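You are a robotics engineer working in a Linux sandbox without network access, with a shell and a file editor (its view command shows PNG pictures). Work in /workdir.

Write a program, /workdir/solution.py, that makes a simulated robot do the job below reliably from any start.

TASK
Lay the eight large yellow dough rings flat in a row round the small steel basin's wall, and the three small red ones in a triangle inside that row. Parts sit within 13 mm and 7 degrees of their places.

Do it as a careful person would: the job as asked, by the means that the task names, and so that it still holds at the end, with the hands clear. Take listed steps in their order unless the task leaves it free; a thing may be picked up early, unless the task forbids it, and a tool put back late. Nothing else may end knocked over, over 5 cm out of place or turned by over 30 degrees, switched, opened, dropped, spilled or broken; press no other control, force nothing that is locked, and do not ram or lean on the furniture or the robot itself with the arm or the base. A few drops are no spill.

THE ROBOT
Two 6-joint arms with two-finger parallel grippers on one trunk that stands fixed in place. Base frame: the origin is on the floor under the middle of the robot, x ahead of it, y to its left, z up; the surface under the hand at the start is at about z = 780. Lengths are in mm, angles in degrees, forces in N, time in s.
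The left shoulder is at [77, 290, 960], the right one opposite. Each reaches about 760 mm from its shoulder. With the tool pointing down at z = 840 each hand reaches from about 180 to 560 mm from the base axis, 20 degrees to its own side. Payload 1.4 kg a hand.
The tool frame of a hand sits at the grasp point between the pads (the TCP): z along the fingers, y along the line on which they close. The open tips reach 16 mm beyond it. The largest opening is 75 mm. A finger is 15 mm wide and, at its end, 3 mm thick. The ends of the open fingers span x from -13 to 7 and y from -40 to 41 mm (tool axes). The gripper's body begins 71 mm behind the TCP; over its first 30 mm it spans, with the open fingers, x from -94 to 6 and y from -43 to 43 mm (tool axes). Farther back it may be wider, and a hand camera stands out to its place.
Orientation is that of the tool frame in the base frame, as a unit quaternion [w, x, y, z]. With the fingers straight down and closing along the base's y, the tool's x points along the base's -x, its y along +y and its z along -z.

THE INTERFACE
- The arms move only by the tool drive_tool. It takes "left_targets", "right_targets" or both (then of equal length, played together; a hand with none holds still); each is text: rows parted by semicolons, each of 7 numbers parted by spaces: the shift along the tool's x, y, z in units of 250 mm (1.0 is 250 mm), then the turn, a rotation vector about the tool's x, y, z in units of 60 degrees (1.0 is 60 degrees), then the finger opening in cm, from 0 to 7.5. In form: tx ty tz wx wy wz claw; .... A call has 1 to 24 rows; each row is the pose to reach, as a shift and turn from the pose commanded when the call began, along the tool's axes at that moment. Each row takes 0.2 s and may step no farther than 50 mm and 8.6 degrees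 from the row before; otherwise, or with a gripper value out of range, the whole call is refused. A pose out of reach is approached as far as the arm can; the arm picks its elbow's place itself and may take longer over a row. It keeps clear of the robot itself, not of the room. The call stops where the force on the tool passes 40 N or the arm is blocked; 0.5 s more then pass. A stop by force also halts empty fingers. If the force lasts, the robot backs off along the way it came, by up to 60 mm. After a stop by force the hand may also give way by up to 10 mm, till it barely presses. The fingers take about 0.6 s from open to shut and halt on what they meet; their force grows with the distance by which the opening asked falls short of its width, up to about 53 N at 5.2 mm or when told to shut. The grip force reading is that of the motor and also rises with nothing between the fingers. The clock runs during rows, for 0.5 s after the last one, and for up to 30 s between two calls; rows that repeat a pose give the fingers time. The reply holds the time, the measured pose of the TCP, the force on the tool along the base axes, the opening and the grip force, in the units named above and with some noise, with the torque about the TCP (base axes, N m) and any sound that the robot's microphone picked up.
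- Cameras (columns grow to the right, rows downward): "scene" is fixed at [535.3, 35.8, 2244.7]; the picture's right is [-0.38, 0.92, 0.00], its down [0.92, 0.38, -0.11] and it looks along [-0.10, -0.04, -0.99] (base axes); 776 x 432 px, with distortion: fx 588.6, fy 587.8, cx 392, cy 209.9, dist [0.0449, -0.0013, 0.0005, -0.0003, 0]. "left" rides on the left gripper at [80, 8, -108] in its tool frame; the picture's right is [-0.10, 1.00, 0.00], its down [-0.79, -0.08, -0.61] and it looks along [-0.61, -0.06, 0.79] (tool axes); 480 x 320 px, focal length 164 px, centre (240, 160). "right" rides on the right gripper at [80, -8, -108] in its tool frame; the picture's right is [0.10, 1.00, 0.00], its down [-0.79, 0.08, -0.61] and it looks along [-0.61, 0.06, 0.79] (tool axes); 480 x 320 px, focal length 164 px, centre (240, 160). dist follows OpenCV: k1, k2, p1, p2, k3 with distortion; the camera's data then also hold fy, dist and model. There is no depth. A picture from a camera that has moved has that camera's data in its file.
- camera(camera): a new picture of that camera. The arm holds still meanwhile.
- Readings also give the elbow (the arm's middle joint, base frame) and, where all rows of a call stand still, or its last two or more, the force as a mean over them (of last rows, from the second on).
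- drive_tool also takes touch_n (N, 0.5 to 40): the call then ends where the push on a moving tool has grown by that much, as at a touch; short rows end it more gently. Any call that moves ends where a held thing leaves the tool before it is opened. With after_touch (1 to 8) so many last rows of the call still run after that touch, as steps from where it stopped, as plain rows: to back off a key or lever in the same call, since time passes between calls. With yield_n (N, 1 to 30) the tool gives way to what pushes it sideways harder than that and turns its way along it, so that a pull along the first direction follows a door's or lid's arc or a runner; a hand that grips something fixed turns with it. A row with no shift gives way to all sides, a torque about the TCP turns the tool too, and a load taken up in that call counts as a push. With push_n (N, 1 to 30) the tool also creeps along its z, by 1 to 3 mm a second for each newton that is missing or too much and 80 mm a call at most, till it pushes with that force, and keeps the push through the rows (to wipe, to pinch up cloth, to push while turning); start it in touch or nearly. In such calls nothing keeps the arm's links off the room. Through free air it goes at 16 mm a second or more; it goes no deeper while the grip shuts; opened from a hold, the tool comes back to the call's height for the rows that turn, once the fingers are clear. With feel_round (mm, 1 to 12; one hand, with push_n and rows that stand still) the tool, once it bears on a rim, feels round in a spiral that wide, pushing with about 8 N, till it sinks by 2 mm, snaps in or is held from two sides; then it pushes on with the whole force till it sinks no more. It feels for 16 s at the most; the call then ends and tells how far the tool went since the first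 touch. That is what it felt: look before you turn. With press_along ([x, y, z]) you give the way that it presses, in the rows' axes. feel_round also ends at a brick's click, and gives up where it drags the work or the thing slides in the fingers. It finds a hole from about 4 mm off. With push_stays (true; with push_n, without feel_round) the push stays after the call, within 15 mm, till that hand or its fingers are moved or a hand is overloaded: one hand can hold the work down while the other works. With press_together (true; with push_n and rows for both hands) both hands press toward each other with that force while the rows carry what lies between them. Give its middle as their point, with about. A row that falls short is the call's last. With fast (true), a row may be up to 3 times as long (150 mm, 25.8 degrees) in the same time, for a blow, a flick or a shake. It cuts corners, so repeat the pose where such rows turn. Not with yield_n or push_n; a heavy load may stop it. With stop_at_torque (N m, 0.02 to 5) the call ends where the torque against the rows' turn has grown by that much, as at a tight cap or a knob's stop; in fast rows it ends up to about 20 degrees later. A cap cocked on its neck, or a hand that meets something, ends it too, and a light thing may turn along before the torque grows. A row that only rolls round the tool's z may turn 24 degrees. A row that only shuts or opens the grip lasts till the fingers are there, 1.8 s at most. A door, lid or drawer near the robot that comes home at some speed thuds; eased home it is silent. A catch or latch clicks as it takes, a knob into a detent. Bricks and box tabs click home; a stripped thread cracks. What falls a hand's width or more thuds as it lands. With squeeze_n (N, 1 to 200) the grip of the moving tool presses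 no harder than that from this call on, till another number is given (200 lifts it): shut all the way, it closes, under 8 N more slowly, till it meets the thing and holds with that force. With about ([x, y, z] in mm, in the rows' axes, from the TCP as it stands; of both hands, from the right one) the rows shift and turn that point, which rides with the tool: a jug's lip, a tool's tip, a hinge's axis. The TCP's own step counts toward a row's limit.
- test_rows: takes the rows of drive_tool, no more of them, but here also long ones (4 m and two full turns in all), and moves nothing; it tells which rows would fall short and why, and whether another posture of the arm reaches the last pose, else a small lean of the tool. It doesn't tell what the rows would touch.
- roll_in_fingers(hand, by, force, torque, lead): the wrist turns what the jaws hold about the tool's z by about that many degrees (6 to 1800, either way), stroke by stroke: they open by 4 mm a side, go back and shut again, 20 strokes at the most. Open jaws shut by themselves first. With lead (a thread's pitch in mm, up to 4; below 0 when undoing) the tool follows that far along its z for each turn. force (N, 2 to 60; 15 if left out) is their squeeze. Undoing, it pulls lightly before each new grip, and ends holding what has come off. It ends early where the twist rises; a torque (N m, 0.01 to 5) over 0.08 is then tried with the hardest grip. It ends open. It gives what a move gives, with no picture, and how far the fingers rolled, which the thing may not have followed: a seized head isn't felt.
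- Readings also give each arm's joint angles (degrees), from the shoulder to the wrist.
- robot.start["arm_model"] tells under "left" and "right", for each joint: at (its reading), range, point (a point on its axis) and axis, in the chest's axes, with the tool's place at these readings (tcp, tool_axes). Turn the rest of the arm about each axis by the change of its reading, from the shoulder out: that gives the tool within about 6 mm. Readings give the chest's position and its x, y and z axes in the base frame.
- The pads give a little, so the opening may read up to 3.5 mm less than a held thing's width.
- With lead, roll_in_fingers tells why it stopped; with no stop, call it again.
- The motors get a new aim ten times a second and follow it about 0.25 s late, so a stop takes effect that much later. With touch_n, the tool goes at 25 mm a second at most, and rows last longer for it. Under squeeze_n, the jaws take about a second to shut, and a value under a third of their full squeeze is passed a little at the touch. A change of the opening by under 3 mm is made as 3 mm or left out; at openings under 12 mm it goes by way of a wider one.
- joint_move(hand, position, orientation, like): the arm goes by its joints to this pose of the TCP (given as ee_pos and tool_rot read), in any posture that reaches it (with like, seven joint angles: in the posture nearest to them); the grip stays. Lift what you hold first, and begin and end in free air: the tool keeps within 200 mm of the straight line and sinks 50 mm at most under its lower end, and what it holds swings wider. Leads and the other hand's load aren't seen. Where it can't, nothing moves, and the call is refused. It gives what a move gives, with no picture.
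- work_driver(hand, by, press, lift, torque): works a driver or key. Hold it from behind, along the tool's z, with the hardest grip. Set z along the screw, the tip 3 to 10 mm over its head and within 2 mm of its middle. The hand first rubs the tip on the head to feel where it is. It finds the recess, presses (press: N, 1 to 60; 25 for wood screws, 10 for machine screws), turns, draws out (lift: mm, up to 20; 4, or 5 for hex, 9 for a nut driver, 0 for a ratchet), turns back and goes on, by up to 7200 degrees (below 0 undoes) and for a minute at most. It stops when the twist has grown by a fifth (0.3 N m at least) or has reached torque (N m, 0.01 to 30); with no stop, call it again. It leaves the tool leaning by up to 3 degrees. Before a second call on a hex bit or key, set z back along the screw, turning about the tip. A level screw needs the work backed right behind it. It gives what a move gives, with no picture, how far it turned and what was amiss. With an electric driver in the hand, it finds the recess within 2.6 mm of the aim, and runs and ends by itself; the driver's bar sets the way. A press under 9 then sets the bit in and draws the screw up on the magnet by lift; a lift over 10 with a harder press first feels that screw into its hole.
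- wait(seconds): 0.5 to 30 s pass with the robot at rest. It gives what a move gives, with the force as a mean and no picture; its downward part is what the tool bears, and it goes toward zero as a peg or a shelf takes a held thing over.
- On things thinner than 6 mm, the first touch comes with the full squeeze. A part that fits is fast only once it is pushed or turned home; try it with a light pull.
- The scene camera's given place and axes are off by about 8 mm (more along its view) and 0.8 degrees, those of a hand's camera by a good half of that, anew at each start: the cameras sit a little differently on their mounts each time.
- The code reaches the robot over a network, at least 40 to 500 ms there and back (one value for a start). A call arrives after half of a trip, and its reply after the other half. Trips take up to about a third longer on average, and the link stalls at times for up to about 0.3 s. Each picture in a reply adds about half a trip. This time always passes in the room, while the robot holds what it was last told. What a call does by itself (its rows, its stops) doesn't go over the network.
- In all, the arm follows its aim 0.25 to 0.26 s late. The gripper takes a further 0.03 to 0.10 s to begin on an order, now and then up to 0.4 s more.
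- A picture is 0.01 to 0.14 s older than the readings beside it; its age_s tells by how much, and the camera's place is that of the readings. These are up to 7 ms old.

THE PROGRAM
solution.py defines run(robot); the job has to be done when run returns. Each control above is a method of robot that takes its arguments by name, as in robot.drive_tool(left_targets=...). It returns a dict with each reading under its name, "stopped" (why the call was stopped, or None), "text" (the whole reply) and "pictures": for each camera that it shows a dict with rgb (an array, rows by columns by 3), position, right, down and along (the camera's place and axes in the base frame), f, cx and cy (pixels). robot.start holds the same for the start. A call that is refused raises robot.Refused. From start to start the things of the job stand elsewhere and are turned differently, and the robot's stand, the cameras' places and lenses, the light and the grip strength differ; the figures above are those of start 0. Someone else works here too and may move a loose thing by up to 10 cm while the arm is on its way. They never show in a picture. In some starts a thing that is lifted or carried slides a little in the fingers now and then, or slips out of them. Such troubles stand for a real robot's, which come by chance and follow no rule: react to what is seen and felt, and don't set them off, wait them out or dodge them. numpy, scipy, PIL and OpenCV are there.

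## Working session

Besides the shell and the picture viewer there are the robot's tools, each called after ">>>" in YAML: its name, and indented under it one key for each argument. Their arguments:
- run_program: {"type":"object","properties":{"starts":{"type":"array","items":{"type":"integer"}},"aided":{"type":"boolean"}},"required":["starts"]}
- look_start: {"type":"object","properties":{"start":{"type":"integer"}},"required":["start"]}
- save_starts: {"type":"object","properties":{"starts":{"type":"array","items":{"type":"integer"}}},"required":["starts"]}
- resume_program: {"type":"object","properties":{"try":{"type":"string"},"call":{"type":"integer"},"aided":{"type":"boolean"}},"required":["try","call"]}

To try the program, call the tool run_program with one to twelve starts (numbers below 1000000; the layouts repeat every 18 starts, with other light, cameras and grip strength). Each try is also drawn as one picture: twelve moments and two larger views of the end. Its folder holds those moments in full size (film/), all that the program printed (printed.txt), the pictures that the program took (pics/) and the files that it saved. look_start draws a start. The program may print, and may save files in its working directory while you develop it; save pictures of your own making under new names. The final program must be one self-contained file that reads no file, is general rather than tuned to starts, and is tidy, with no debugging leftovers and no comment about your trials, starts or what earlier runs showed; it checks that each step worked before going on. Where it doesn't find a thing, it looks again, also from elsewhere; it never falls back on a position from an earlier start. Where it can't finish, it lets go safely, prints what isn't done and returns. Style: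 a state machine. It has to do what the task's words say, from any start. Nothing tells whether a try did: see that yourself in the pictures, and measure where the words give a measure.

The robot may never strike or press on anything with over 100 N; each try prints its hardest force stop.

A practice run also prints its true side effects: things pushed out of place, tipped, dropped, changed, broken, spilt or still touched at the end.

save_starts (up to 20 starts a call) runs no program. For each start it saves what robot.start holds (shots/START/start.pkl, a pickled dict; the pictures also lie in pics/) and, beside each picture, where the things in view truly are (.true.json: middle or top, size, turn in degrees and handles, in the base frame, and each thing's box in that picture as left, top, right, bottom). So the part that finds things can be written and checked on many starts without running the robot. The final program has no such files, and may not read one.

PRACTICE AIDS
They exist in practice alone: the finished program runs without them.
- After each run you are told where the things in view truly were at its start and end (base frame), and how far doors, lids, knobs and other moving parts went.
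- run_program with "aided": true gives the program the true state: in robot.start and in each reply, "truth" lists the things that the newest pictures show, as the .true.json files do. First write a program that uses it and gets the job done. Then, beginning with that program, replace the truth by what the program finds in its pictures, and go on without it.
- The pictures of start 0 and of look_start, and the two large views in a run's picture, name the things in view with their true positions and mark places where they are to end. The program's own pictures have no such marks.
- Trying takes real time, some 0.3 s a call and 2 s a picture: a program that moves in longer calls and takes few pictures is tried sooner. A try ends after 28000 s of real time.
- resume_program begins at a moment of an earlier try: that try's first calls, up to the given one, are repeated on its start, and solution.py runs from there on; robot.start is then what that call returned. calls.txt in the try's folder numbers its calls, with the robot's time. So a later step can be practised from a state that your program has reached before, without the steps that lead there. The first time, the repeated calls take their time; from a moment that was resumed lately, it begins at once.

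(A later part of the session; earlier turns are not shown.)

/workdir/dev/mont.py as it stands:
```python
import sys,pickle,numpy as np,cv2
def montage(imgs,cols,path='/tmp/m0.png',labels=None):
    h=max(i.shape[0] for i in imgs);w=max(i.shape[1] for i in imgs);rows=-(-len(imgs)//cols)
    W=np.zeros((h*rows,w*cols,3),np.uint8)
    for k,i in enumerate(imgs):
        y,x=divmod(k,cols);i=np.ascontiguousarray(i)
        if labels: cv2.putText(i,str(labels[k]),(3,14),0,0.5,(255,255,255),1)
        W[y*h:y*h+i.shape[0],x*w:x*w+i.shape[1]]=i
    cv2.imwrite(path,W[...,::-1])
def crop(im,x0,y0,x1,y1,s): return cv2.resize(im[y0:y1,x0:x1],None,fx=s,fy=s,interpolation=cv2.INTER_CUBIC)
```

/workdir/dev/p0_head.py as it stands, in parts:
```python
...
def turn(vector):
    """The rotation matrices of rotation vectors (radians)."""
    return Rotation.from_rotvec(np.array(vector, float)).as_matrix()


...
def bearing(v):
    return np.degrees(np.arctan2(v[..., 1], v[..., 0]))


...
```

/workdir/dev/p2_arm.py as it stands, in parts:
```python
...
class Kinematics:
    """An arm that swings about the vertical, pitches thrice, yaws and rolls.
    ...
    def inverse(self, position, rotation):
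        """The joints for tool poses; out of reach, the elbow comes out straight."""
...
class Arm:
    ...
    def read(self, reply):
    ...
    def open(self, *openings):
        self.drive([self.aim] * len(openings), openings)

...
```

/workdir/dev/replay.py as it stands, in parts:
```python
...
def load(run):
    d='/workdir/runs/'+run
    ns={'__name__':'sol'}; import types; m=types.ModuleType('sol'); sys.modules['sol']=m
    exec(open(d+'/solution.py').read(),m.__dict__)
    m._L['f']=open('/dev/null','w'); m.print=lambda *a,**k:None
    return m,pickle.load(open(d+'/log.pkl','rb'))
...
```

>>> resume_program:
  try: "011_start5"
  call: 130
  aided: false

```text
start 5: the program ran to its end; ended at 439 s after 111 calls; force stops 0; side effects: none; picture: runs/016_start5/film.png
truly, at the start (base frame, mm): small steel basin middle [455.0, -65.0, 799.0], turned -87.0 degrees; large yellow dough ring middle [394.0, 383.0, 797.0], turned -168.0 degrees; large yellow dough ring middle [394.0, 299.0, 797.0], turned -133.0 degrees; large yellow dough ring middle [402.0, 215.0, 797.0], turned -160.0 degrees; large yellow dough ring middle [391.0, 114.0, 797.0], turned 30.0 degrees; large yellow dough ring middle [477.0, 389.0, 797.0], turned 94.0 degrees; large yellow dough ring middle [485.0, 302.0, 797.0], turned -162.0 degrees; large yellow dough ring middle [489.0, 215.0, 797.0], turned -10.0 degrees; large yellow dough ring middle [517.0, 127.0, 797.0], turned 8.0 degrees; small red dough ring middle [421.0, -356.0, 797.0], turned 94.0 degrees; small red dough ring middle [410.0, -463.0, 797.0], turned -58.0 degrees; small red dough ring middle [352.0, -506.0, 797.0], turned -42.0 degrees; narrow pastry board middle [426.0, -409.0,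 786.0], turned -114.0 degrees; wide pastry board middle [441.0, 257.0, 786.0], turned -87.0 degrees
truly, at the end (base frame, mm): small steel basin middle [455.0, -66.0, 799.0], turned -87.0 degrees; large yellow dough ring middle [392.0, 384.0, 797.0], turned -174.0 degrees; large yellow dough ring middle [510.0, -118.0, 789.0], turned -4.0 degrees; large yellow dough ring middle [402.0, 215.0, 797.0], turned -160.0 degrees; large yellow dough ring middle [528.0, -63.0, 789.0], turned 9.0 degrees; large yellow dough ring middle [477.0, 389.0, 797.0], turned 94.0 degrees; large yellow dough ring middle [485.0, 302.0, 797.0], turned -162.0 degrees; large yellow dough ring middle [489.0, 215.0, 797.0], turned -10.0 degrees; large yellow dough ring middle [517.0, 127.0, 797.0], turned 8.0 degrees; small red dough ring middle [421.0, -356.0, 797.0], turned 94.0 degrees; small red dough ring middle [410.0, -463.0, 797.0], turned -58.0 degrees; small red dough ring middle [352.0, -506.0, 797.0], turned -42.0 degrees; wide pastry board middle [441.0, 257.0, 786.0], turned -87.0 degrees; green water bottle middle [460.0, 642.0, 907.0], turned -90.0 degrees; hanging ring middle [672.0, 463.0, 785.0], turned to -0.4 degrees (shut -1.0, open 100.0); striped board middle [722.0, 309.0, 788.0], turned -73.0 degrees
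truly, parts that move: hanging ring turns from -1 (shut) to 100 (open) degrees: -0.4 at the start, -0.4 to -0.4 on the way, -0.4 at the end
[ 0.3 -1.1  1.2] 68.0:67.6/0.1(1.4) [-0.1 -0.8  1. ] [ 2.  -2.5 -0.8]
P2 50.0:49.5/1.3(2.4)! | 49.8:49.5/0.8(1.6)! | 49.5:49.1/1.6(1.9)! | 49.2:48.5/1.2(1.8)! | 50.0:49.3/1.1(2.1)! | 49.8:49.1/1.3(1.7)! | 49.5:49.4/1.4(1.6)!
P3 50.0:49.7/5.6(1.6) | 49.8:50.2/10.9(1.6) | 49.5:49.5/1.1(2.3)! | 49.2:49.7/1.1(2.3)! | 50.0:50.2/3.1(1.9)! | 49.8:49.5/0.9(1.8)! | 49.5:49.7/1.3(1.6)
P4 50.0:49.9/1.3(1.5) | 49.8:49.1/0.8(1.9)! | 49.5:49.4/0.9(2.1)! | 49.2:49.7/1.2(1.7) | 50.0:49.3/1.9(1.6) | 49.8:49.3/1.2(2.2)! | 49.5:49.7/1.6(1.6)
P5 56.5:56.6/0.0(1.1) 53.2:53.6/0.1(1.5) 50.0:49.1/1.7(1.3)! | 56.2:56.0/0.1(1.2) 53.0:53.0/0.1(1.6) 49.8:48.4/1.8(1.2)! | 56.0:56.2/0.1(1.2) 52.7:53.2/0.0(1.1) 49.5:49.5/1.4(1.0) | 55.8:55.4/0.1(1.2) 52.5:52.4/0.1(1.1) 49.2:49.7/1.2(1.5) | 56.5:56.6/0.1(1.0) 53.2:53.6/0.1(1.5) 50.0:49.7/1.2(1.3)! | 56.2:56.7/0.1(1.2) 53.0:52.6/0.0(1.5) 49.8:49.9/1.3(1.5) | 56.0:55.9/0.1(1.2) 52.7:52.9/0.0(1.1) 49.5:48.1/2.0(1.3)!
P6 50.0:50.2/0.7(1.9) | 49.8:49.4/1.0(1.4)! | 49.5:49.7/0.9(1.6)! | 49.2:46.5/3.1(1.3)! | 50.0:49.8/1.2(1.3)! | 49.8:50.1/1.3(1.8) | 49.5:48.8/1.2(1.4)!
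P7 50.0:49.3/1.4(1.7)! | 49.8:49.5/0.6(2.0)! | 49.5:49.7/1.9(1.6) | 49.2:50.1/1.6(1.4) | 50.0:50.2/2.0(1.4) | 49.8:48.1/2.0(1.8)! | 49.5:49.3/1.1(2.0)!
```

```bash
cd /workdir/runs; sed -n 1,76p 011_start5/dbg.txt | cut -c1-220; echo ...; sed -n 108,260p 011_start5/dbg.txt | cut -c1-220
```

```text
== SURVEY t=0 call=0
  scene scale 1.0095 turn -0.13
  table [465.6 -74.5] 11 placed 0 phase {'yellow': 0, 'red': 0} basin err [0.1 1.2] TRUE 
   in basin 
== CALIBRATE t=10 call=5
left seen 2 rim [455.4 -68.1 815.7] pairs 2 mount None offsets [-0.5  0.1 -0.2 -0.2  0.3  0.9] [ 3.4 -7.8 -0.1]
    [[-1.8, 4.1, 0.0], [-10.2, 6.4, 0.7]]
left seen 8 rim None pairs 7 mount None offsets [-0.   0.1 -0.3 -0.3 -0.2  1.6] [ 8.1 -2.1  0.4]
    [[-5.8, -0.6, 1.1], [-11.8, -0.5, 7.8], [-5.2, -0.9, -0.8], [3.3, -4.8, -6.9], [-1.0, -1.9, -3.7], [7.0, -10.6, -10.2], [-5.1, -2.8, -2.9]]
left seen 8 rim None pairs 7 mount [1.4 2.  0.9] offsets [ 0.2 -0.2  0.2 -0.3  0.4  1.5] [10.5 -5.5  0.6]
    [[-4.8, 7.3, 12.0], [6.5, 4.4, -1.1], [6.8, 6.0, -0.8], [17.6, 3.9, -6.9], [21.4, 10.4, -10.1], [5.6, 2.5, 1.3], [9.2, 7.7, -2.2]]
left seen 6 rim [465.2 -74.7 816.5] pairs 7 mount None offsets [ 0.8 -0.7  0.8 -0.3  0.5  2.2] [13.  -2.2  1.3]
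    [[4.2, -2.3, -0.5], [3.7, -1.2, -0.8], [-0.4, -1.7, 2.0], [16.0, -2.1, -6.6], [9.7, 0.5, -3.7], [4.2, -2.9, -0.8], [-0.4, -0.3, 1.5]]
right seen 1 rim [461.8 -61.7 824.1] pairs 1 mount [0.  0.9 0.2] offsets [-0.6  0.5  0.4  0.2  0.4 -0. ] [ 5.  -5.1 -0.2]
    [[-3.8, 12.8, 9.1]]
right seen 5 rim None pairs 5 mount None offsets [-0.6 -0.1 -0.5  3.3 -1.2  0.5] [15.8 -7.8  2.8]
    [[-2.7, -10.8, -9.5], [1.0, -21.5, -14.1], [-3.9, -19.5, -9.0], [1.0, -9.1, -2.0], [-7.5, -10.9, 0.0]]
right seen 3 rim None pairs 3 mount None offsets [ 0.2 -0.4 -0.1  3.  -0.5  1.2] [ 16.  -11.8   2.2]
    [[19.3, 4.6, -16.2], [15.9, 10.7, -11.7], [7.2, 5.4, -3.9]]
right seen 2 rim [466.  -79.6 818.1] pairs 3 mount [-0.7  1.8 -1.1] offsets [ 0.6 -0.5 -0.5  3.9 -0.3  0.9] [ 17.  -13.    2.3]
    [[0.4, -3.1, -3.5], [2.6, -1.1, -3.1], [0.4, -5.1, 3.1]]
== SURVEY t=115 call=54
  table [465.6 -74.5] 11 placed 0 phase {'yellow': 0, 'red': 0} basin err [0.1 1.3] TRUE 
   in basin 
== DECIDE t=115 call=55
  transfer right yellow [401.1 106.  797. ] tilt 0 -> [540.6 -74.5 789. ]  cost 0.0 side 1 wrist [ -3.   -0.  104.5] tries 0
== APPROACH t=115 call=55
  hover d [-10.5  -5.4  11.9] tilt 5 dir 15 q 0.93 guess tilt 0 dir 0 true d [ 0.2 -0.8  0. ] tilt 0
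== GRASP t=132 call=60
  low d [2.9 1.2 2.8] tilt 3 dir 11 q 0.84 guess tilt 0 dir 0 true d [ 0.2  0.2 -1. ] tilt 0
  astride [ 0.4 -0.6 -1.6]
  down [ 0.2 -0.7 -5. ]
    stroke 11.60 -> 12.1 / 2.6
    stroke 11.14 -> 11.7 / 3.4
  pinch 11.14 11.7 3.4
  STOPPED drive_tool stopped in row 6 (right hand): the held thing left the tool; the commanded pose is now the measured one
  held [ -1.  -21.7  11. ] [0. 0.] -> d [-5.2  4.   3.8] [ 6.  -8.3] q 0.89 sq 2.3 w 11.3 exp tilt 0 true d [-2.5  1.   5.5] tilt 0
== CARRY t=149 call=70
  held [ -1.  -21.7  11. ] [0. 0.] -> NONE sq 1.5 w 11.3 exp tilt 0 true d [ 0.5 -0.5  1.7] tilt 0
  rim [-3.3 -0.6  0.8]
  target [0. 0. 0.] gap 1.3
== LAY t=154 call=72
  held [ -1.  -21.7  11. ] [0. 0.] -> NONE sq 1.9 w 11.3 exp tilt 0 true d [-1.1  2.6  1.2] tilt 0
  rim [-0.2  1.  -0.4]
  target [0. 0. 0.] gap 1.3
  laid [-0.6  0.2  0.7]
== INSPECT t=169 call=80
  inspect yellow n 0 d [0. 0. 0.] tilt 0.0 q 0.00 gap 1.3 true d [-1.4  0.6  0. ] (tool [-1.4  0.5  0. ]) tilt 0.0
  inspect yellow n 0 d [0. 0. 0.] tilt 0.0 q 0.00 gap 1.3 true d [-1.4  0.6  0. ] (tool [-1.4  0.5  0. ]) tilt 0.0
  inspect yellow n 0 d [0. 0. 0.] tilt 0.0 q 0.00 gap 1.3 true d [-1.4  0.6  0. ] (tool [-1.4  0.5  0. ]) tilt 0.0
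== SURVEY t=186 call=87
  table [465.6 -74.5] 11 placed 1 phase {'yellow': 0, 'red': 0} basin err [0.1 1.2] TRUE r73.0/a2/z789.0/t0
   in basin r73.9/a2
== DECIDE t=194 call=90
  transfer left yellow [405.6 291.8 797. ] tilt 0 -> [ 518.6 -127.6  789. ]  cost 2.1 side 1 wrist [  6.4  -0.7 -58.8] tries 0
== APPROACH t=194 call=90
  hover d [-1.7  1.4  4.9] tilt 1 dir -0 q 0.96 guess tilt 0 dir 0 true d [-0.8  0.1  0. ] tilt 0
== GRASP t=206 call=94
  low d [-0.1 -0.6  0.6] tilt 2 dir 7 q 0.86 guess tilt 0 dir 0 true d [-0.8  0.1  0. ] tilt 0
  astride [ 0.9  1.1 -0. ]
  down [0.8 0.7 0.7]
    stroke 11.60 -> 11.8 / 2.5
    stroke 10.85 -> 11.3 / 3.6
  pinch 10.850000000000001 11.3 3.6
  STOPPED drive_tool stopped in row 6 (left hand): the held thing left the tool; the commanded pose is now the measured one
  held [ -1.1 -21.6  14.4] [ 3.  -5.2] -> d [-4.5  3.3  1.7] [3.8 0.8] q 0.79 sq 2.2 w 11.1 exp tilt 0 true d [-3.2  2.9  1.2] tilt 2
== CARRY t=225 call=106
  held [ -1.1 -21.6  14.4] [ 3.  -5.2] -> d [-4.7  3.6  1. ] [ 8.1 -7.3] q 0.76 sq 1.7 w 11.1 exp tilt 11 true d [0.5 0.2 4.6] tilt 13
  rim [-1.3  2.4  4.1]
  target [0. 0. 0.] gap 1.3
== LAY t=235 call=109
  held [ -1.1 -21.6  14.4] [ 3.  -5.2] -> d [-4.1  3.3  0.1] [ 7.3 -8.4] q 0.81 sq 1.8 w 11.1 exp tilt 12 true d [-1.6  0.6  1.3] tilt 14
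  rim [-0.4 -1.   0.5]
  target [0. 0. 0.] gap 1.3
  laid [ 0.5 -0.6  2.1]
== INSPECT t=249 call=116
...
== DECIDE t=321 call=150
  transfer left yellow [412.5 207.  797. ] tilt 0 -> [ 465.7 -149.6  789. ]  cost 1.2 side 1 wrist [  6.8  -1.  -58.9] tries 0
== APPROACH t=321 call=150
  hover d [-1.2 -1.  -0.5] tilt 1 dir -103 q 0.86 guess tilt 0 dir 0 true d [0.2 0.  0. ] tilt 0
== GRASP t=334 call=154
  low d [-0.1  1.   0.4] tilt 2 dir -38 q 0.90 guess tilt 0 dir 0 true d [0.2 0.  0. ] tilt 0
  astride [-1.2 -0.8  0.5]
  down [-0.2 -0.4  0.3]
    stroke 11.60 -> 10.1 / 7.0
  pinch 11.6 10.1 7.0
  held [ -1.1 -21.6  14.4] [ 3.  -5.2] -> d [-3.7  5.  -0.2] [  2.6 -10.7] q 0.72 sq 6.0 w 9.9 exp tilt 1 true d [-2.4  2.7 -1.5] tilt 1
== CARRY t=344 call=161
  held [ -1.1 -21.6  14.4] [ 3.  -5.2] -> NONE sq 5.9 w 9.9 exp tilt 6 true d [0.5 1.1 1.8] tilt 8
  rim [ 0.6 -0.1  0.8]
  target [0. 0. 0.] gap 1.3
== LAY t=354 call=164
  held [ -1.1 -21.6  14.4] [ 3.  -5.2] -> d [-4.9  4.8  1.3] [  7.1 -13. ] q 0.63 sq 6.2 w 9.9 exp tilt 6 true d [-0.5 -1.6  1. ] tilt 8
  rim [-1.9  0.6 -1. ]
  near [ 1.   2.2 -0.1] q0.8
  target [0. 0. 0.] gap 1.3
  laid [ 0.5 -0.7  3.1]
== INSPECT t=372 call=173
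  inspect yellow n 1 d [ 2.5 -1.8  0.9] tilt 2.5 q 0.71 gap -0.6 true d [ 2.7 -3.9  0. ] (tool [ 2.1 -4.1  1. ]) tilt 0.0
== SURVEY t=372 call=174
  table [465.  -74.4] 11 placed 4 phase {'yellow': 0, 'red': 0} basin err [0.4 1.3] TRUE r75.7/a47/z789.0/t0 r76.4/a-44/z789.0/t0 r77.1/a-87/z789.0/t0 r74.0/a2/z789.0/t0
   in basin r77.1/a47 r76.7/a-44 r77.8/a-88 r73.9/a1
== DECIDE t=382 call=178
  transfer left yellow [499.9 207.3 797. ] tilt 0 -> [465.    0.6 789. ]  cost 0.0 side 1 wrist [ 0.8 -0.6 92.1] tries 0
== APPROACH t=382 call=178
  hover d [-1.3  0.1  1. ] tilt 2 dir 52 q 0.91 guess tilt 0 dir 0 true d [ 0.6 -0.5  0. ] tilt 0
== GRASP t=396 call=182
  low d [-0.8 -0.3 -0.3] tilt 2 dir 77 q 0.87 guess tilt 0 dir 0 true d [ 0.6 -0.5  0. ] tilt 0
  astride [-0.8 -0.4  0.8]
  down [-0.1  0.8  0.9]
    stroke 11.60 -> 11.7 / 0.1
  STOPPED drive_tool stopped in row 1 (left hand): the held thing left the tool; the commanded pose is now the measured one
    stroke 10.99 -> 11.1 / 1.0
    stroke 10.30 -> 10.3 / 1.4
  STOPPED drive_tool stopped in row 2 (left hand): the held thing left the tool; the commanded pose is now the measured one
    stroke 9.46 -> 9.5 / 3.7
  pinch 9.46 9.5 3.7
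  STOPPED drive_tool stopped in row 1 (left hand): the held thing left the tool; the commanded pose is now the measured one
  held [ -1.  -21.7  11. ] [0. 0.] -> d [-5.5  6.5  0.7] [ 14.5 -25.3] q 0.66 sq 3.6 w 9.4 exp tilt 1 true d [-2.1  0.6 -1.6] tilt 1
== CARRY t=413 call=193
  held [ -1.  -21.7  11. ] [0. 0.] -> d [-3.6  8.4  0.5] [ -1.6 -17.1] q 0.51 sq 3.5 w 9.4 exp tilt 6 true d [0.  0.1 0.1] tilt 7
  rim [-1.7  1.2 -0.3]
  near [-1.7  3.1 -0.4] q0.7 [-1.2  1.9  0.1] q0.7
  target [-1.5  0.5  0. ] gap 0.8
== LAY t=417 call=195
  held [ -1.  -21.7  11. ] [0. 0.] -> d [-5.6  6.5  0.2] [ 15.5 -25.6] q 0.64 sq 3.5 w 9.4 exp tilt 6 true d [-0.7  1.4  1.1] tilt 6
  rim [-0.7 -0.1  0.1]
  near [-0.9  2.5  0.3] q0.7 [-0.6  3.7 -0.9] q0.5
  target [-1.5  0.5  0. ] gap 0.8
  laid [ 1.8 -3.   2.9]
== INSPECT t=431 call=202
  inspect yellow n 1 d [ 5.3 -5.3 -3.3] tilt 13.2 q 0.61 gap -4.1 true d [ 5.2 -7.2  0. ] (tool [ 5.4 -7.   0.9]) tilt 0.0
  inspect yellow n 1 d [ 5.3 -5.3 -3.3] tilt 13.2 q 0.61 gap -4.1 true d [ 5.2 -7.2  0. ] (tool [ 5.4 -7.   0.9]) tilt 0.0
  inspect yellow n 1 d [ 5.3 -5.3 -3.3] tilt 13.2 q 0.61 gap -4.1 true d [ 5.2 -7.2  0. ] (tool [ 5.4 -7.   0.9]) tilt 0.0
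== SURVEY t=449 call=209
  table [463.5 -72.8] 11 placed 4 phase {'yellow': 0, 'red': 0} basin err [-0.   1.9] TRUE r76.5/a48/z789.0/t0 r75.7/a-42/z789.0/t0 r76.2/a-86/z789.0/t0 r74.1/a3/z789.0/t0 r68.2/a86/z789.0/t0
   in basin r77.8/a-86 r73.8/a2 r76.8/a-43 r68.5/a87F r77.0/a47
== DECIDE t=456 call=212
  transfer right yellow [467.2  -4.4 793.9] tilt 13 -> [463.5   2.2 789. ]  cost 0.2 side 1 wrist [  3.1   9.7 108. ] tries 1
== APPROACH t=456 call=212
  hover d [-5.2  0.3 -5.6] tilt 10 dir 177 q 0.71 guess tilt 13 dir -23 true d [ 1.5 -1.6 -4.9] tilt 0
  transfer right yellow [467.2  -4.4 789. ] tilt 0 -> [463.5   2.2 789. ]  cost 0.0 side -1 wrist [ -2.6  -0.5 -97.5] tries 2
  hover d [ 7.7 -1.5 -5.4] tilt 8 dir -4 q 0.76 guess tilt 0 dir 0 true d [ 1.5 -1.6  0. ] tilt 0
== GRASP t=486 call=221
  low d [ 0.6 -2.9 -2.1] tilt 7 dir -6 q 0.77 guess tilt 0 dir 0 true d [ 1.5 -1.6  0. ] tilt 0
  astride [ 0.4 -1.1 -1. ]
  down [ 0.5 -1.1 -4.8]
    stroke 11.60 -> 12.0 / 2.9
  pinch 11.6 12.0 2.9
  STOPPED drive_tool stopped in row 5 (right hand): the held thing left the tool; the commanded pose is now the measured one
  held [-1.  21.7 11. ] [0. 0.] -> d [-4.8 -8.3  0.2] [ 5.2 44.9] q 0.52 sq 1.3 w 11.7 exp tilt 1 true d [-0.1 -3.1  1.5] tilt 2
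== CARRY t=505 call=232
  held [-1.  21.7 11. ] [0. 0.] -> d [-2.1 -1.8  1.8] [-1.2 17. ] q 0.79 sq 1.0 w 11.7 exp tilt 0 true d [ 1.6 -1.7  2.4] tilt 2
  rim [ 3.4 -1.1  0.7]
  target [-1.  0.  0.] gap 1.3
== LAY t=509 call=234
  held [-1.  21.7 11. ] [0. 0.] -> d [-2.7 -2.7  1.5] [-0.3 16.4] q 0.76 sq 0.9 w 11.6 exp tilt 1 true d [-4.1 -2.   1.9] tilt 3
  rim [-0.9  1.  -0.3]
  target [-1.  0.  0.] gap 1.3
  laid [10.4  5.5  9.6]
== INSPECT t=528 call=244
  inspect yellow n 1 d [10.   2.2 -1.9] tilt 13.1 q 0.83 gap -5.7 true d [11.3  1.8  0. ] (tool [-9.7  6.1  0. ]) tilt 0.0
  inspect yellow n 2 d [14.3  4.6 -3. ] tilt 10.0 q 0.59 gap -8.3 true d [11.3  1.8  0. ] (tool [-9.7  6.1  0. ]) tilt 0.0
  inspect yellow n 2 d [14.3  4.6 -3. ] tilt 10.0 q 0.59 gap -8.3 true d [11.3  1.8  0. ] (tool [-9.7  6.1  0. ]) tilt 0.0
== SURVEY t=540 call=250
  table [463.6 -72.6] 11 placed 4 phase {'yellow': 0, 'red': 0} basin err [0.1 1.1] TRUE r75.7/a42/z789.0/t0 r76.4/a-43/z789.0/t0 r77.2/a-86/z789.0/t0 r75.0/a2/z789.0/t0 r77.6/a83/z789.0/t0
   in basin r77.7/a-86 r76.6/a-43 r77.4/a43 r78.3/a84 r75.1/a2
== DECIDE t=548 call=253
  transfer left yellow [472.    5.3 789. ] tilt 0 -> [463.6   2.4 789. ]  cost 0.0 side 1 wrist [  0.8  -0.7 103.8] tries 0
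== APPROACH t=548 call=253
  hover d [ 0.9  2.6 -7.1] tilt 12 dir 1 q 0.76 guess tilt 0 dir 0 true d [ 1.8 -1.3  0. ] tilt 0
  transfer left yellow [472.    5.3 793.4] tilt 12 -> [463.6   2.4 789. ]  cost 0.4 side 1 wrist [  8.1  -9.8 100.2] tries 1
  hover d [ 1.2  5.1 -6.2] tilt 13 dir 5 q 0.73 guess tilt 12 dir 1 true d [ 1.8 -1.3 -4.4] tilt 0
== GRASP t=567 call=260
  low d [ 0.8 -0.9 -3. ] tilt 13 dir 5 q 0.76 guess tilt 13 dir 5 true d [ 1.8 -1.3 -4.9] tilt 0
  astride [  3.7   6.  -16.9]
== SURVEY t=582 call=268
  table [462.8 -63. ] 11 placed 4 phase {'yellow': 0, 'red': 0} basin err [0.3 1.7] TRUE r76.6/a41/z789.0/t0 r76.4/a-45/z789.0/t0 r76.0/a-88/z789.0/t0 r75.0/a-1/z789.0/t0 r78.1/a80/z789.0/t0
   in basin r76.8/a-45 r77.8/a-89 r75.1/a-1 r77.1/a40 r77.8/a81
== DECIDE t=591 call=272
  transfer left yellow [474.5  13.9 789. ] tilt 0 -> [462.8  12.  789. ]  cost 0.0 side 1 wrist [  0.8  -0.7 103.8] tries 0
== APPROACH t=591 call=272
  hover d [-0.6  2.  -4.1] tilt 13 dir 3 q 0.72 guess tilt 0 dir 0 true d [ 1.3 -0.9  0. ] tilt 0
  transfer left yellow [474.5  13.9 793.8] tilt 13 -> [462.8  12.  789. ]  cost 0.4 side 1 wrist [  8.1  -9.8 100.2] tries 1
  hover d [-0.3  2.5 -5.5] tilt 14 dir 5 q 0.72 guess tilt 13 dir 3 true d [ 1.3 -0.9 -4.8] tilt 0
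== GRASP t=610 call=279
  low d [ 1.8  0.5 -2.2] tilt 13 dir 14 q 0.72 guess tilt 14 dir 5 true d [ 1.3 -0.9 -5.2] tilt 0
  astride [  2.    1.1 -11.9]
== SURVEY t=624 call=287
  table [463.2 -61.6] 11 placed 4 phase {'yellow': 0, 'red': 0} basin err [0.7 2. ] TRUE r76.7/a40/z789.0/t0 r76.4/a-45/z789.0/t0 r76.0/a-88/z789.0/t0 r75.0/a-1/z789.0/t0 r78.3/a80/z789.0/t0
   in basin r77.1/a-46 r75.0/a-1 r77.7/a81 r77.8/a-89 r77.0/a40
== DECIDE t=634 call=291
  transfer left yellow [476.   15.1 794.2] tilt 14 -> [463.2  13.4 789. ]  cost 0.5 side 1 wrist [  8.1  -9.8 100.2] tries 1
== APPROACH t=634 call=291
  hover d [-3.   1.8 -5.6] tilt 17 dir 7 q 0.73 guess tilt 14 dir 5 true d [ 0.8 -1.  -5.2] tilt 0
== GRASP t=650 call=296
  low d [ 2.   1.2 -1.8] tilt 16 dir 13 q 0.71 guess tilt 17 dir 7 true d [ 0.8 -1.  -6.3] tilt 0
  astride [ 4.7 -8.4 -1.9]
== SURVEY t=660 call=302
  table [463.1 -61.6] 11 placed 4 phase {'yellow': 0, 'red': 0} basin err [0.6 2. ] TRUE r76.7/a40/z789.0/t0 r76.4/a-45/z789.0/t0 r76.0/a-88/z789.0/t0 r75.0/a-1/z789.0/t0 r78.3/a80/z789.0/t0
   in basin r77.8/a-89 r77.0/a-46 r77.5/a39 r77.6/a80 r75.1/a-1
== DECIDE t=670 call=306
  transfer left yellow [476.   15.  795.3] tilt 17 -> [463.1  13.4 789. ]  cost 0.5 side 1 wrist [  8.2  -9.8 100.2] tries 2
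== APPROACH t=670 call=306
  hover d [-2.6  1.5 -5.4] tilt 18 dir 6 q 0.72 guess tilt 17 dir 7 true d [ 0.9 -0.9 -6.3] tilt 0
== GRASP t=686 call=311
  low d [ 0.2 -0.2 -1.9] tilt 17 dir 5 q 0.71 guess tilt 18 dir 6 true d [ 0.9 -0.9 -6.7] tilt 0
  astride [ 2.3 -2.1 -0.3]
  down [ 2.2 -2.4 -4.1]
    stroke 11.60 -> 11.4 / 0.8
    stroke 10.62 -> 10.4 / 0.6
    stroke 9.64 -> 9.5 / 3.9
  pinch 9.64 9.5 3.9
  held [ -1.  -21.5  13.2] [ 1.  -7.7] -> d [-0.   7.   0.4] [ 4.2 -4.3] q 0.57 sq 1.9 w 9.2 exp tilt 16 true d [1.9 0.4 2.7] tilt 2
== CARRY t=706 call=323
  held [ -1.  -21.5  13.2] [ 1.  -7.7] -> d [-0.5  5.8  0.5] [  9.4 -10.9] q 0.61 sq 2.0 w 9.2 exp tilt 1 true d [2.6 0.9 2.9] tilt 13
  rim [-1.5  3.3  1.5]
  near [-0.1  1.1 -0.3] q0.7 [-0.2 -1.2  0.5] q0.6
  target [0. 0. 0.] gap 1.3
== LAY t=708 call=325
  held [ -1.  -21.5  13.2] [ 1.  -7.7] -> d [-1.   5.8  0.5] [  9.7 -12.8] q 0.61 sq 1.3 w 9.2 exp tilt 2 true d [-0.4  1.5  0.8] tilt 12
  rim [-1.5  0.2 -0.4]
  near [-0.2 -0.9  0.5] q0.6 [ 0.9  1.1 -0.4] q0.5
  target [0. 0. 0.] gap 1.3
  laid [ 4.9 -6.2  5.5]
== INSPECT t=723 call=333
  inspect yellow n 1 d [ 4.8 -7.7 -3.2] tilt 12.2 q 0.75 gap 1.7 true d [ 4.6 -5.4  0. ] (tool [ 4.  -5.8  0.7]) tilt 0.0
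  inspect yellow n 1 d [ 4.8 -7.7 -3.2] tilt 12.2 q 0.75 gap 1.7 true d [ 4.6 -5.4  0. ] (tool [ 4.  -5.8  0.7]) tilt 0.0
  inspect yellow n 2 d [ 10.6 -10.1  -5.2] tilt 7.4 q 0.51 gap -4.7 true d [ 4.6 -5.4  0. ] (tool [ 4.  -5.8  0.7]) tilt 0.0
```

```bash
cd /workdir/dev; cat > an_block.py <<'E'
from mont import *
exec(''.join(open(f).read() for f in ('p0_head.py','p1_vision.py','p2_arm.py')))
np.set_printoptions(precision=1,suppress=True,linewidth=200)
st,log=pickle.load(open(f'/workdir/runs/{sys.argv[1]}/log.pkl','rb'))
for rg in sys.argv[2:]:
    a,b=map(int,rg.split('-'))
    for i in range(a,b+1):
        n,k,r=log[i]
        sd='left' if 'left_targets' in k or k.get('camera')=='left' or k.get('hand')=='left' else 'right'
        R=Rotation.from_quat(np.roll(r[sd+'_tool_rot'],-1)).as_matrix();p=np.array(r[sd+'_ee_pos'])
        T=r.get('truth') or []
        T=T.get('things',T) if isinstance(T,dict) else T
        bs=[x['centre'] for x in T if 'basin' in x['name']]
        print(i,n,sd[0],p,'xdir %.0f'%bearing(R[:,0]),'z',R[:,2]*57.3,'F',r[sd+'_wrist_force'],'T',r[sd+'_wrist_torque'],'w',r[sd+'_gripper_width'],bs,np.array(r[sd+'_joint angles']))
    print()
E
python an_block.py 011_start5 195-201 234-242 260-267; python -c "
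import pickle
st,log=pickle.load(open('/workdir/runs/011_start5/log.pkl','rb'));print(st['arm_model']['left'])"
```

```text
195 drive_tool l [434.6  13.7 814.9] xdir -108 z [  3.7  -3.5 -57.1] F [-1.1, 0.3, 1.4] T [-0.02, 0.07, -0.01] w 9.4 [[454.0, -65.0, 799.0]] [ 31.8  44.3   0.   81.9  48.8  88.9 104.1]
{'at': [29.28, 12.43, 0.0, 85.96, 80.8, 89.34, 28.59], 'range': [[-148.0, 173.0], [-88.0, 118.0], [0.0, 0.0], [2.0, 175.0], [-88.0, 88.0], [2.0, 178.0], [-118.0, 118.0]], 'point': [[60.0, 300.0, -40.9], [77.4, 290.2, 0.0], [77.4, 290.2, 0.0], [127.0, 262.4, 257.8], [346.0, 139.6, 281.4], [381.4, 119.8, 208.0], [347.2, 138.5, 172.2]], 'axis': [[0.0, 0.0, -1.0], [0.4891, 0.8722, 0.0], [0.0, 0.0, 0.0], [0.4891, 0.8722, 0.0], [0.4891, 0.8722, 0.0], [0.8721, -0.489, 0.0143], [-0.0068, 0.0171, 0.9998]], 'slides': [False, False, False, False, False, False, False], 'tcp': [304.1, 136.8, 40.9], 'tool_axes': [[-0.9999, 0.0121, -0.007], [0.0122, 0.9998, -0.017], [0.0068, -0.0171, -0.9998]]}Traceback (most recent call last):
  File "/workdir/dev/an_block.py", line 10, in <module>
    R=Rotation.from_quat(np.roll(r[sd+'_tool_rot'],-1)).as_matrix();p=np.array(r[sd+'_ee_pos'])
                                 ~^^^^^^^^^^^^^^^^
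KeyError: 'left_tool_rot'
```

```bash
cd /workdir/dev; sed -i 's/^        n,k,r=log\[i\]/        n,k,r=log[i]\n        if "left_tool_rot" not in r: continue/' an_block.py; python an_block.py 011_start5 195-201 234-242 260-267
```

```text
195 drive_tool l [434.6  13.7 814.9] xdir -108 z [  3.7  -3.5 -57.1] F [-1.1, 0.3, 1.4] T [-0.02, 0.07, -0.01] w 9.4 [[454.0, -65.0, 799.0]] [ 31.8  44.3   0.   81.9  48.8  88.9 104.1]
197 drive_tool l [433.5   9.4 807. ] xdir -108 z [  4.1  -3.8 -57. ] F [0.1, 0.7, 2.0] T [0.02, 0.05, -0.04] w 9.4 [[454.0, -65.0, 799.0]] [ 32.3  45.    0.   82.7  46.7  89.  104.2]
198 drive_tool l [434.7   7.9 805.3] xdir -108 z [  4.6  -4.2 -57. ] F [-1.1, 1.3, 3.0] T [0.04, 0.06, -0.04] w 9.4 [[454.0, -65.0, 799.0]] [ 32.4  45.    0.   83.2  45.6  89.  104.2]
199 drive_tool l [436.4  10.6 805.3] xdir -108 z [  4.4  -3.9 -57. ] F [-4.0, 0.5, 1.7] T [0.06, -0.02, 0.01] w 9.2 [[454.0, -65.0, 799.0]] [ 32.1  45.3   0.   82.7  46.2  89.  104.2]
200 drive_tool l [437.4  10.4 805.3] xdir -108 z [  4.5  -4.  -57. ] F [-4.0, 1.7, 2.4] T [0.03, -0.07, 0.0] w 17.2 [[453.0, -64.0, 799.0]] [ 32.   45.3   0.   82.5  46.2  89.1 104.2]
201 drive_tool l [435.8  13.8 862.9] xdir -108 z [  5.   -4.  -56.9] F [0.6, -0.8, -1.8] T [-0.05, -0.04, -0.02] w 17.2 [[453.0, -64.0, 799.0]] [ 31.9  39.7   0.   78.5  55.4  89.3 104.2]

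234 drive_tool r [444.7 -12.7 809.3] xdir 157 z [  1.4  -0.2 -57.3] F [0.2, 0.4, 0.8] T [-0.05, 0.05, -0.04] w 11.6 [[453.0, -64.0, 799.0]] [32.7 60.6  0.  51.9 66.4 90.9 56.1]
236 drive_tool r [439.1  -0.6 816.6] xdir 158 z [  1.9   0.2 -57.3] F [0.3, -1.2, -2.1] T [0.07, -0.04, 0.03] w 11.6 [[453.0, -64.0, 799.0]] [34.3 60.2  0.  51.1 67.  90.9 56.4]
237 drive_tool r [451.6  -1.7 824.3] xdir 157 z [  3.4   1.5 -57.2] F [0.2, 0.6, -1.5] T [-0.03, 0.01, 0.01] w 11.6 [[453.0, -64.0, 799.0]] [33.2 60.1  0.  49.4 66.7 90.6 56.5]
238 drive_tool r [440.5   0.7 816.5] xdir 157 z [  2.    0.8 -57.3] F [5.9, 3.3, 0.3] T [-0.03, 0.06, 0.05] w 11.6 [[453.0, -64.0, 799.0]] [34.2 60.2  0.  51.1 66.6 90.5 56.8]
239 drive_tool r [439.1   0.6 802.5] xdir 158 z [  1.5   0.5 -57.3] F [1.4, -0.7, 2.2] T [-0.04, -0.01, -0.02] w 11.6 [[453.0, -64.0, 799.0]] [34.2 61.4  0.  52.1 64.9 90.4 56.4]
240 drive_tool r [442.7  -2.9 803.8] xdir 157 z [  2.1   0.4 -57.3] F [4.7, 4.1, -0.1] T [-0.01, 0.02, -0.02] w 11.7 [[453.0, -64.0, 799.0]] [33.7 61.   0.  52.5 64.6 90.7 56.3]
241 drive_tool r [454.7   4.4 815.1] xdir 157 z [  4.3   2.3 -57.1] F [-2.3, -0.8, -1.4] T [-0.01, -0.02, -0.02] w 11.6 [[453.0, -63.0, 799.0]] [33.6 60.9  0.  50.1 64.2 90.5 56.3]
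242 drive_tool r [455.    4.5 815.4] xdir 157 z [  4.5   2.4 -57.1] F [1.7, 0.9, -0.8] T [-0.06, 0.02, -0.05] w 17.6 [[453.0, -63.0, 799.0]] [33.6 60.9  0.  50.  64.2 90.5 56.3]

260 drive_tool l [440.4  24.2 818.5] xdir -106 z [-13.4  -5.4 -55.4] F [3.3, -1.0, 10.2] T [0.29, 0.15, 0.04] w 24.4 [[453.0, -63.0, 799.0]] [26.9 59.6  0.  55.1 75.  79.1 99.4]
262 drive_tool l [440.3  23.7 818.3] xdir -106 z [-13.4  -5.4 -55.4] F [-0.8, 0.1, 8.4] T [0.15, 0.13, -0.03] w 24.4 [[453.0, -63.0, 799.0]] [26.9 59.7  0.  55.1 74.9 79.1 99.5]
263 drive_tool l [440.4  23.6 818.3] xdir -106 z [-13.3  -5.4 -55.5] F [3.6, -0.9, 12.4] T [0.34, 0.16, -0.04] w 24.4 [[453.0, -63.0, 799.0]] [26.9 59.6  0.  55.2 74.8 79.1 99.5]
264 drive_tool l [440.2  23.2 818.1] xdir -106 z [-13.3  -5.4 -55.5] F [0.0, -0.3, 10.3] T [0.23, 0.16, 0.02] w 24.4 [[453.0, -63.0, 799.0]] [27.  59.6  0.  55.2 74.7 79.1 99.5]
265 drive_tool l [440.1  22.6 817.2] xdir -106 z [-12.8  -5.8 -55.5] F [2.5, -0.5, 14.7] T [0.38, 0.2, -0.06] w 24.4 [[453.0, -63.0, 799.0]] [27.  58.9  0.  56.8 73.2 78.9 99.6]
266 drive_tool l [440.1  22.6 817.1] xdir -106 z [-12.8  -5.8 -55.5] F [1.5, 0.5, 16.3] T [0.37, 0.18, -0.02] w 24.4 [[453.0, -64.0, 799.0]] [27.  58.9  0.  56.8 73.2 78.9 99.6]
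267 drive_tool l [447.8  40.  837.4] xdir -105 z [-12.5  -3.1 -55.8] F [0.4, -0.5, -1.0] T [-0.09, -0.02, 0.04] w 24.2 [[453.0, -61.0, 799.0]] [25.6 58.8  0.  51.8 79.6 81.8 99.2]
```

```bash
cd /workdir/dev; cat > an_aim.py <<'E'
from mont import *
exec(''.join(open(f).read() for f in ('p0_head.py','p1_vision.py','p2_arm.py')))
np.set_printoptions(precision=2,suppress=True,linewidth=200)
def trace(run):
    st,log=pickle.load(open(f'/workdir/runs/{run}/log.pkl','rb'))
    K={s:Kinematics(st,s) for s in ('left','right')}
    def meas(r,s): return np.array(r[s+'_ee_pos']),Rotation.from_quat(np.roll(r[s+'_tool_rot'],-1)).as_matrix()
    C={s:meas(st,s) for s in K};M={s:K[s].inverse(*C[s]) for s in K};out=[]
    for i,(n,k,r) in enumerate(log):
        if n=='joint_move':
            s=k['hand'];C[s]=np.array(k['position']),Rotation.from_quat(np.roll(k['orientation'],-1)).as_matrix();M[s]=K[s].inverse(*meas(r,s))
        if n!='drive_tool': continue
        s='left' if 'left_targets' in k else 'right'
        rows=np.array([list(map(float,x.split())) for x in k[s+'_targets'].split(';')])
        p,R=C[s];P=p+rows[:,:3]*250@R.T;Rs=R@turn(np.radians(rows[:,3:6]*60))
        A=K[s].inverse(P,Rs);m=K[s].inverse(*meas(r,s))
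        out.append(dict(i=i,s=s,a0=K[s].inverse(p,R),A=A,m0=M[s],m=m,r=r,rows=rows,k=k))
        C[s]=meas(r,s) if r['stopped'] else (P[-1],Rs[-1]);M[s]=m
    return st,log,K,out
if __name__=='__main__':
    st,log,K,out=trace(sys.argv[1])
    for rg in sys.argv[2:]:
        a,b=map(int,rg.split('-'))
        for o in out:
            if a<=o['i']<=b:
                print(o['i'],o['s'][0],len(o['A']),'aim0-m0',o['a0']-o['m0'],'aim-m0',o['A'][-1]-o['m0'],'moved',o['m']-o['m0'],'aim-m',o['A'][-1]-o['m'])
        print()
E
python an_aim.py 011_start5 221-243 60-80
```

```text
221 r 8 aim0-m0 [-0.23 -1.17 -2.26  0.41  0.86  1.16] aim-m0 [-2.04  6.45 -1.56 -7.16 -0.98 -1.07] moved [-0.95  4.22  1.37 -6.84 -0.33 -0.18] aim-m [-1.09  2.23 -2.93 -0.32 -0.65 -0.88]
223 r 6 aim0-m0 [-1.09  2.23 -2.93 -0.32 -0.65 -0.88] aim-m0 [-1.64  2.29 -2.57  1.83  1.2  -1.23] moved [-0.42 -0.02  0.44 -0.21  0.34 -0.27] aim-m [-1.22  2.31 -3.01  2.03  0.87 -0.96]
224 r 6 aim0-m0 [-1.22  2.31 -3.01  2.03  0.87 -0.96] aim-m0 [-1.45  2.56 -3.33  2.35  0.87 -1.03] moved [-0.2   0.03  0.19  0.03 -0.02 -0.36] aim-m [-1.25  2.53 -3.52  2.32  0.89 -0.68]
225 r 5 aim0-m0 [-1.25  2.53 -3.52  2.32  0.89 -0.68] aim-m0 [-1.39  2.75 -3.84  2.63  0.89  1.17] moved [-0.16  0.17  0.06  0.18  0.2   0.25] aim-m [-1.23  2.58 -3.9   2.45  0.69  0.92]
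226 r 5 aim0-m0 [-1.23  2.58 -3.9   2.45  0.69  0.92] aim-m0 [-1.31  3.6  -3.41 -2.09 -1.11  0.92] moved [-0.14  0.59 -0.01 -1.72 -0.53  0.12] aim-m [-1.16  3.01 -3.4  -0.37 -0.58  0.8 ]
227 r 6 aim0-m0 [-1.16  3.01 -3.4  -0.37 -0.58  0.8 ] aim-m0 [-1.16  3.55 -2.97 -1.35  1.22  0.8 ] moved [ 0.02 -0.09  0.24 -0.25  0.21  0.17] aim-m [-1.18  3.65 -3.22 -1.1   1.    0.63]
228 r 1 aim0-m0 [-1.18  3.65 -3.22 -1.1   1.    0.63] aim-m0 [-1.18  3.65 -3.22 -1.1   1.    0.63] moved [-0.05  0.17 -0.31 -0.17 -0.15 -0.14] aim-m [-1.13  3.48 -2.9  -0.93  1.15  0.77]
229 r 7 aim0-m0 [-1.13  3.48 -2.9  -0.93  1.15  0.77] aim-m0 [-1.13 -5.78 -8.64 12.49  1.15  0.77] moved [-0.13 -5.06 -3.74  9.07  0.5  -0.14] aim-m [-1.   -0.72 -4.9   3.42  0.66  0.91]
230 r 6 aim0-m0 [0. 0. 0. 0. 0. 0.] aim-m0 [ 1.04  3.37 -4.9   3.42 -1.41  1.03] moved [ 0.53  2.02 -4.06  2.54 -0.76  0.29] aim-m [ 0.51  1.35 -0.84  0.89 -0.65  0.74]
232 r 16 aim0-m0 [ 0.51  1.35 -0.84  0.89 -0.65  0.74] aim-m0 [  1.02  12.83 -22.01  11.49   1.49 -41.38] moved [  0.6   11.39 -21.32  10.72   0.74 -40.44] aim-m [ 0.42  1.44 -0.69  0.77  0.75 -0.94]
234 r 7 aim0-m0 [ 0.42  1.44 -0.69  0.77  0.75 -0.94] aim-m0 [-1.78  3.29  8.4  -9.82  0.75 -1.11] moved [-1.46  1.3   8.76 -9.34  0.06 -0.39] aim-m [-0.33  1.99 -0.36 -0.48  0.69 -0.72]
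236 r 5 aim0-m0 [-0.33  1.99 -0.36 -0.48  0.69 -0.72] aim-m0 [ 1.94 -1.97 -4.02  2.7   0.69  1.26] moved [ 1.57 -0.35 -1.05  0.77  0.02  0.28] aim-m [ 0.37 -1.62 -2.96  1.93  0.67  0.98]
237 r 6 aim0-m0 [ 0.37 -1.62 -2.96  1.93  0.67  0.98] aim-m0 [-1.37 -1.62 -3.18 -1.05 -1.09  1.02] moved [-1.04  0.   -1.82 -0.14 -0.35  0.01] aim-m [-0.32 -1.62 -1.37 -0.91 -0.74  1.01]
238 r 6 aim0-m0 [-0.32 -1.62 -1.37 -0.91 -0.74  1.01] aim-m0 [ 1.36 -1.62  2.07 -0.99 -0.74  1.04] moved [ 0.92 -0.03  1.93 -0.35 -0.05  0.35] aim-m [ 0.43 -1.58  0.14 -0.64 -0.69  0.7 ]
239 r 5 aim0-m0 [ 0.43 -1.58  0.14 -0.64 -0.69  0.7 ] aim-m0 [ 0.43  3.08  1.45 -2.85 -0.69 -1.12] moved [ 0.07  1.25  0.87 -1.55 -0.09 -0.29] aim-m [ 0.37  1.83  0.58 -1.3  -0.6  -0.83]
240 r 6 aim0-m0 [ 0.37  1.83  0.58 -1.3  -0.6  -0.83] aim-m0 [-1.08 -2.1   0.65 -1.56  1.19 -0.83] moved [-0.44 -0.41  0.41 -0.4   0.4  -0.09] aim-m [-0.64 -1.69  0.25 -1.15  0.8  -0.74]
241 r 6 aim0-m0 [-0.64 -1.69  0.25 -1.15  0.8  -0.74] aim-m0 [-0.64 -1.73 -2.71 -1.23 -1.01 -0.74] moved [-0.18 -0.03 -2.62 -0.28 -0.33 -0.05] aim-m [-0.46 -1.71 -0.1  -0.95 -0.68 -0.69]
242 r 1 aim0-m0 [-0.46 -1.71 -0.1  -0.95 -0.68 -0.69] aim-m0 [-0.46 -1.71 -0.1  -0.95 -0.68 -0.69] moved [-0.01 -0.18  0.27 -0.25  0.    0.1 ] aim-m [-0.45 -1.53 -0.36 -0.7  -0.68 -0.79]
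243 r 8 aim0-m0 [-0.45 -1.53 -0.36 -0.7  -0.68 -0.79] aim-m0 [-0.45 -3.16 -9.5  11.12 -0.68 -0.79] moved [-0.07 -1.89 -6.82  9.28  0.08 -0.07] aim-m [-0.38 -1.26 -2.68  1.84 -0.76 -0.72]

60 r 6 aim0-m0 [-0.3   1.55 -0.89  0.95  0.38 -0.76] aim-m0 [  1.72  -4.34  12.61 -10.25   2.24   1.74] moved [ 1.07 -2.75 11.15 -7.89  1.41  1.04] aim-m [ 0.65 -1.59  1.46 -2.36  0.83  0.71]
62 r 6 aim0-m0 [ 0.65 -1.59  1.46 -2.36  0.83  0.71] aim-m0 [ 0.68  2.2  -2.03 -1.74 -1.07 -0.99] moved [ 0.09  0.89 -1.4  -0.69 -0.4  -0.24] aim-m [ 0.59  1.32 -0.63 -1.05 -0.67 -0.75]
63 r 6 aim0-m0 [ 0.59  1.32 -0.63 -1.05 -0.67 -0.75] aim-m0 [ 0.64  1.78  2.74 -2.73  1.22 -0.75] moved [ 0.2  -0.02  2.1  -1.94  0.82 -0.16] aim-m [ 0.43  1.79  0.64 -0.8   0.41 -0.59]
64 r 6 aim0-m0 [ 0.43  1.79  0.64 -0.8   0.41 -0.59] aim-m0 [-0.89  2.15  1.36 -1.87 -1.4   0.99] moved [-0.37  0.18 -0.2   0.12 -0.22  0.2 ] aim-m [-0.52  1.97  1.57 -1.99 -1.18  0.8 ]
65 r 1 aim0-m0 [-0.52  1.97  1.57 -1.99 -1.18  0.8 ] aim-m0 [-0.52  1.97  1.57 -1.99 -1.18  0.8 ] moved [-0.01 -0.04  0.11  0.03  0.05  0.24] aim-m [-0.51  2.01  1.45 -2.01 -1.24  0.56]
66 r 2 aim0-m0 [-0.51  2.01  1.45 -2.01 -1.24  0.56] aim-m0 [-0.51  2.01  1.45 -2.01 -1.24  0.56] moved [ 0.1  -0.16 -0.06 -0.02  0.27 -0.15] aim-m [-0.61  2.17  1.51 -2.   -1.5   0.71]
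67 r 6 aim0-m0 [-0.61  2.17  1.51 -2.   -1.5   0.71] aim-m0 [-0.61 -3.64 -7.22  9.65 -1.5   0.71] moved [-0.26 -1.75 -5.73  8.21 -0.81  0.01] aim-m [-0.35 -1.89 -1.48  1.44 -0.69  0.7 ]
68 r 5 aim0-m0 [0. 0. 0. 0. 0. 0.] aim-m0 [ 1.2  -1.89 -1.48  1.44  1.86 -0.  ] moved [ 0.75 -0.03 -0.15  0.44  0.88  0.04] aim-m [ 0.45 -1.86 -1.33  1.01  0.98 -0.04]
70 r 16 aim0-m0 [ 0.45 -1.86 -1.33  1.01  0.98 -0.04] aim-m0 [-26.46  -2.18  -1.04   1.73  -0.96  -1.82] moved [-26.08  -0.89   0.02   0.89  -0.36  -1.02] aim-m [-0.38 -1.29 -1.06  0.84 -0.6  -0.8 ]
72 r 7 aim0-m0 [-0.38 -1.29 -1.06  0.84 -0.6  -0.8 ] aim-m0 [  1.1    2.66   9.1  -10.81  -0.6   -0.8 ] moved [  0.63   1.23   8.72 -10.04  -0.05   0.02] aim-m [ 0.46  1.44  0.37 -0.77 -0.54 -0.82]
74 r 6 aim0-m0 [ 0.46  1.44  0.37 -0.77 -0.54 -0.82] aim-m0 [ 0.46  1.59 -1.77  1.79 -0.54  0.99] moved [-0.   -0.01  0.01  0.48 -0.07  0.15] aim-m [ 0.47  1.6  -1.78  1.32 -0.47  0.84]
75 r 6 aim0-m0 [ 0.47  1.6  -1.78  1.32 -0.47  0.84] aim-m0 [ 0.47  1.69 -2.09  1.41  1.29  0.89] moved [ 0.08  0.07 -0.69  0.35  0.37  0.08] aim-m [ 0.38  1.62 -1.4   1.06  0.92  0.81]
76 r 5 aim0-m0 [ 0.38  1.62 -1.4   1.06  0.92  0.81] aim-m0 [ 0.38  2.6   1.84 -3.54  0.92  0.81] moved [-0.01  1.24  0.84 -2.27 -0.14 -0.12] aim-m [ 0.39  1.36  1.   -1.27  1.05  0.92]
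77 r 6 aim0-m0 [ 0.39  1.36  1.   -1.27  1.05  0.92] aim-m0 [ 0.39 -1.83  1.08 -1.38  1.09  0.94] moved [-0.01 -0.18 -0.    0.05  0.18 -0.02] aim-m [ 0.41 -1.64  1.08 -1.43  0.9   0.96]
78 r 1 aim0-m0 [ 0.41 -1.64  1.08 -1.43  0.9   0.96] aim-m0 [ 0.41 -1.64  1.08 -1.43  0.9   0.96] moved [ 0.05 -0.08  0.18 -0.32  0.12  0.04] aim-m [ 0.36 -1.56  0.91 -1.11  0.78  0.91]
79 r 8 aim0-m0 [ 0.36 -1.56  0.91 -1.11  0.78  0.91] aim-m0 [ 0.36 -4.57 -8.58 11.57  0.78  0.91] moved [ 0.   -2.97 -6.74 10.05  0.11  0.11] aim-m [ 0.36 -1.6  -1.84  1.52  0.67  0.8 ]
```

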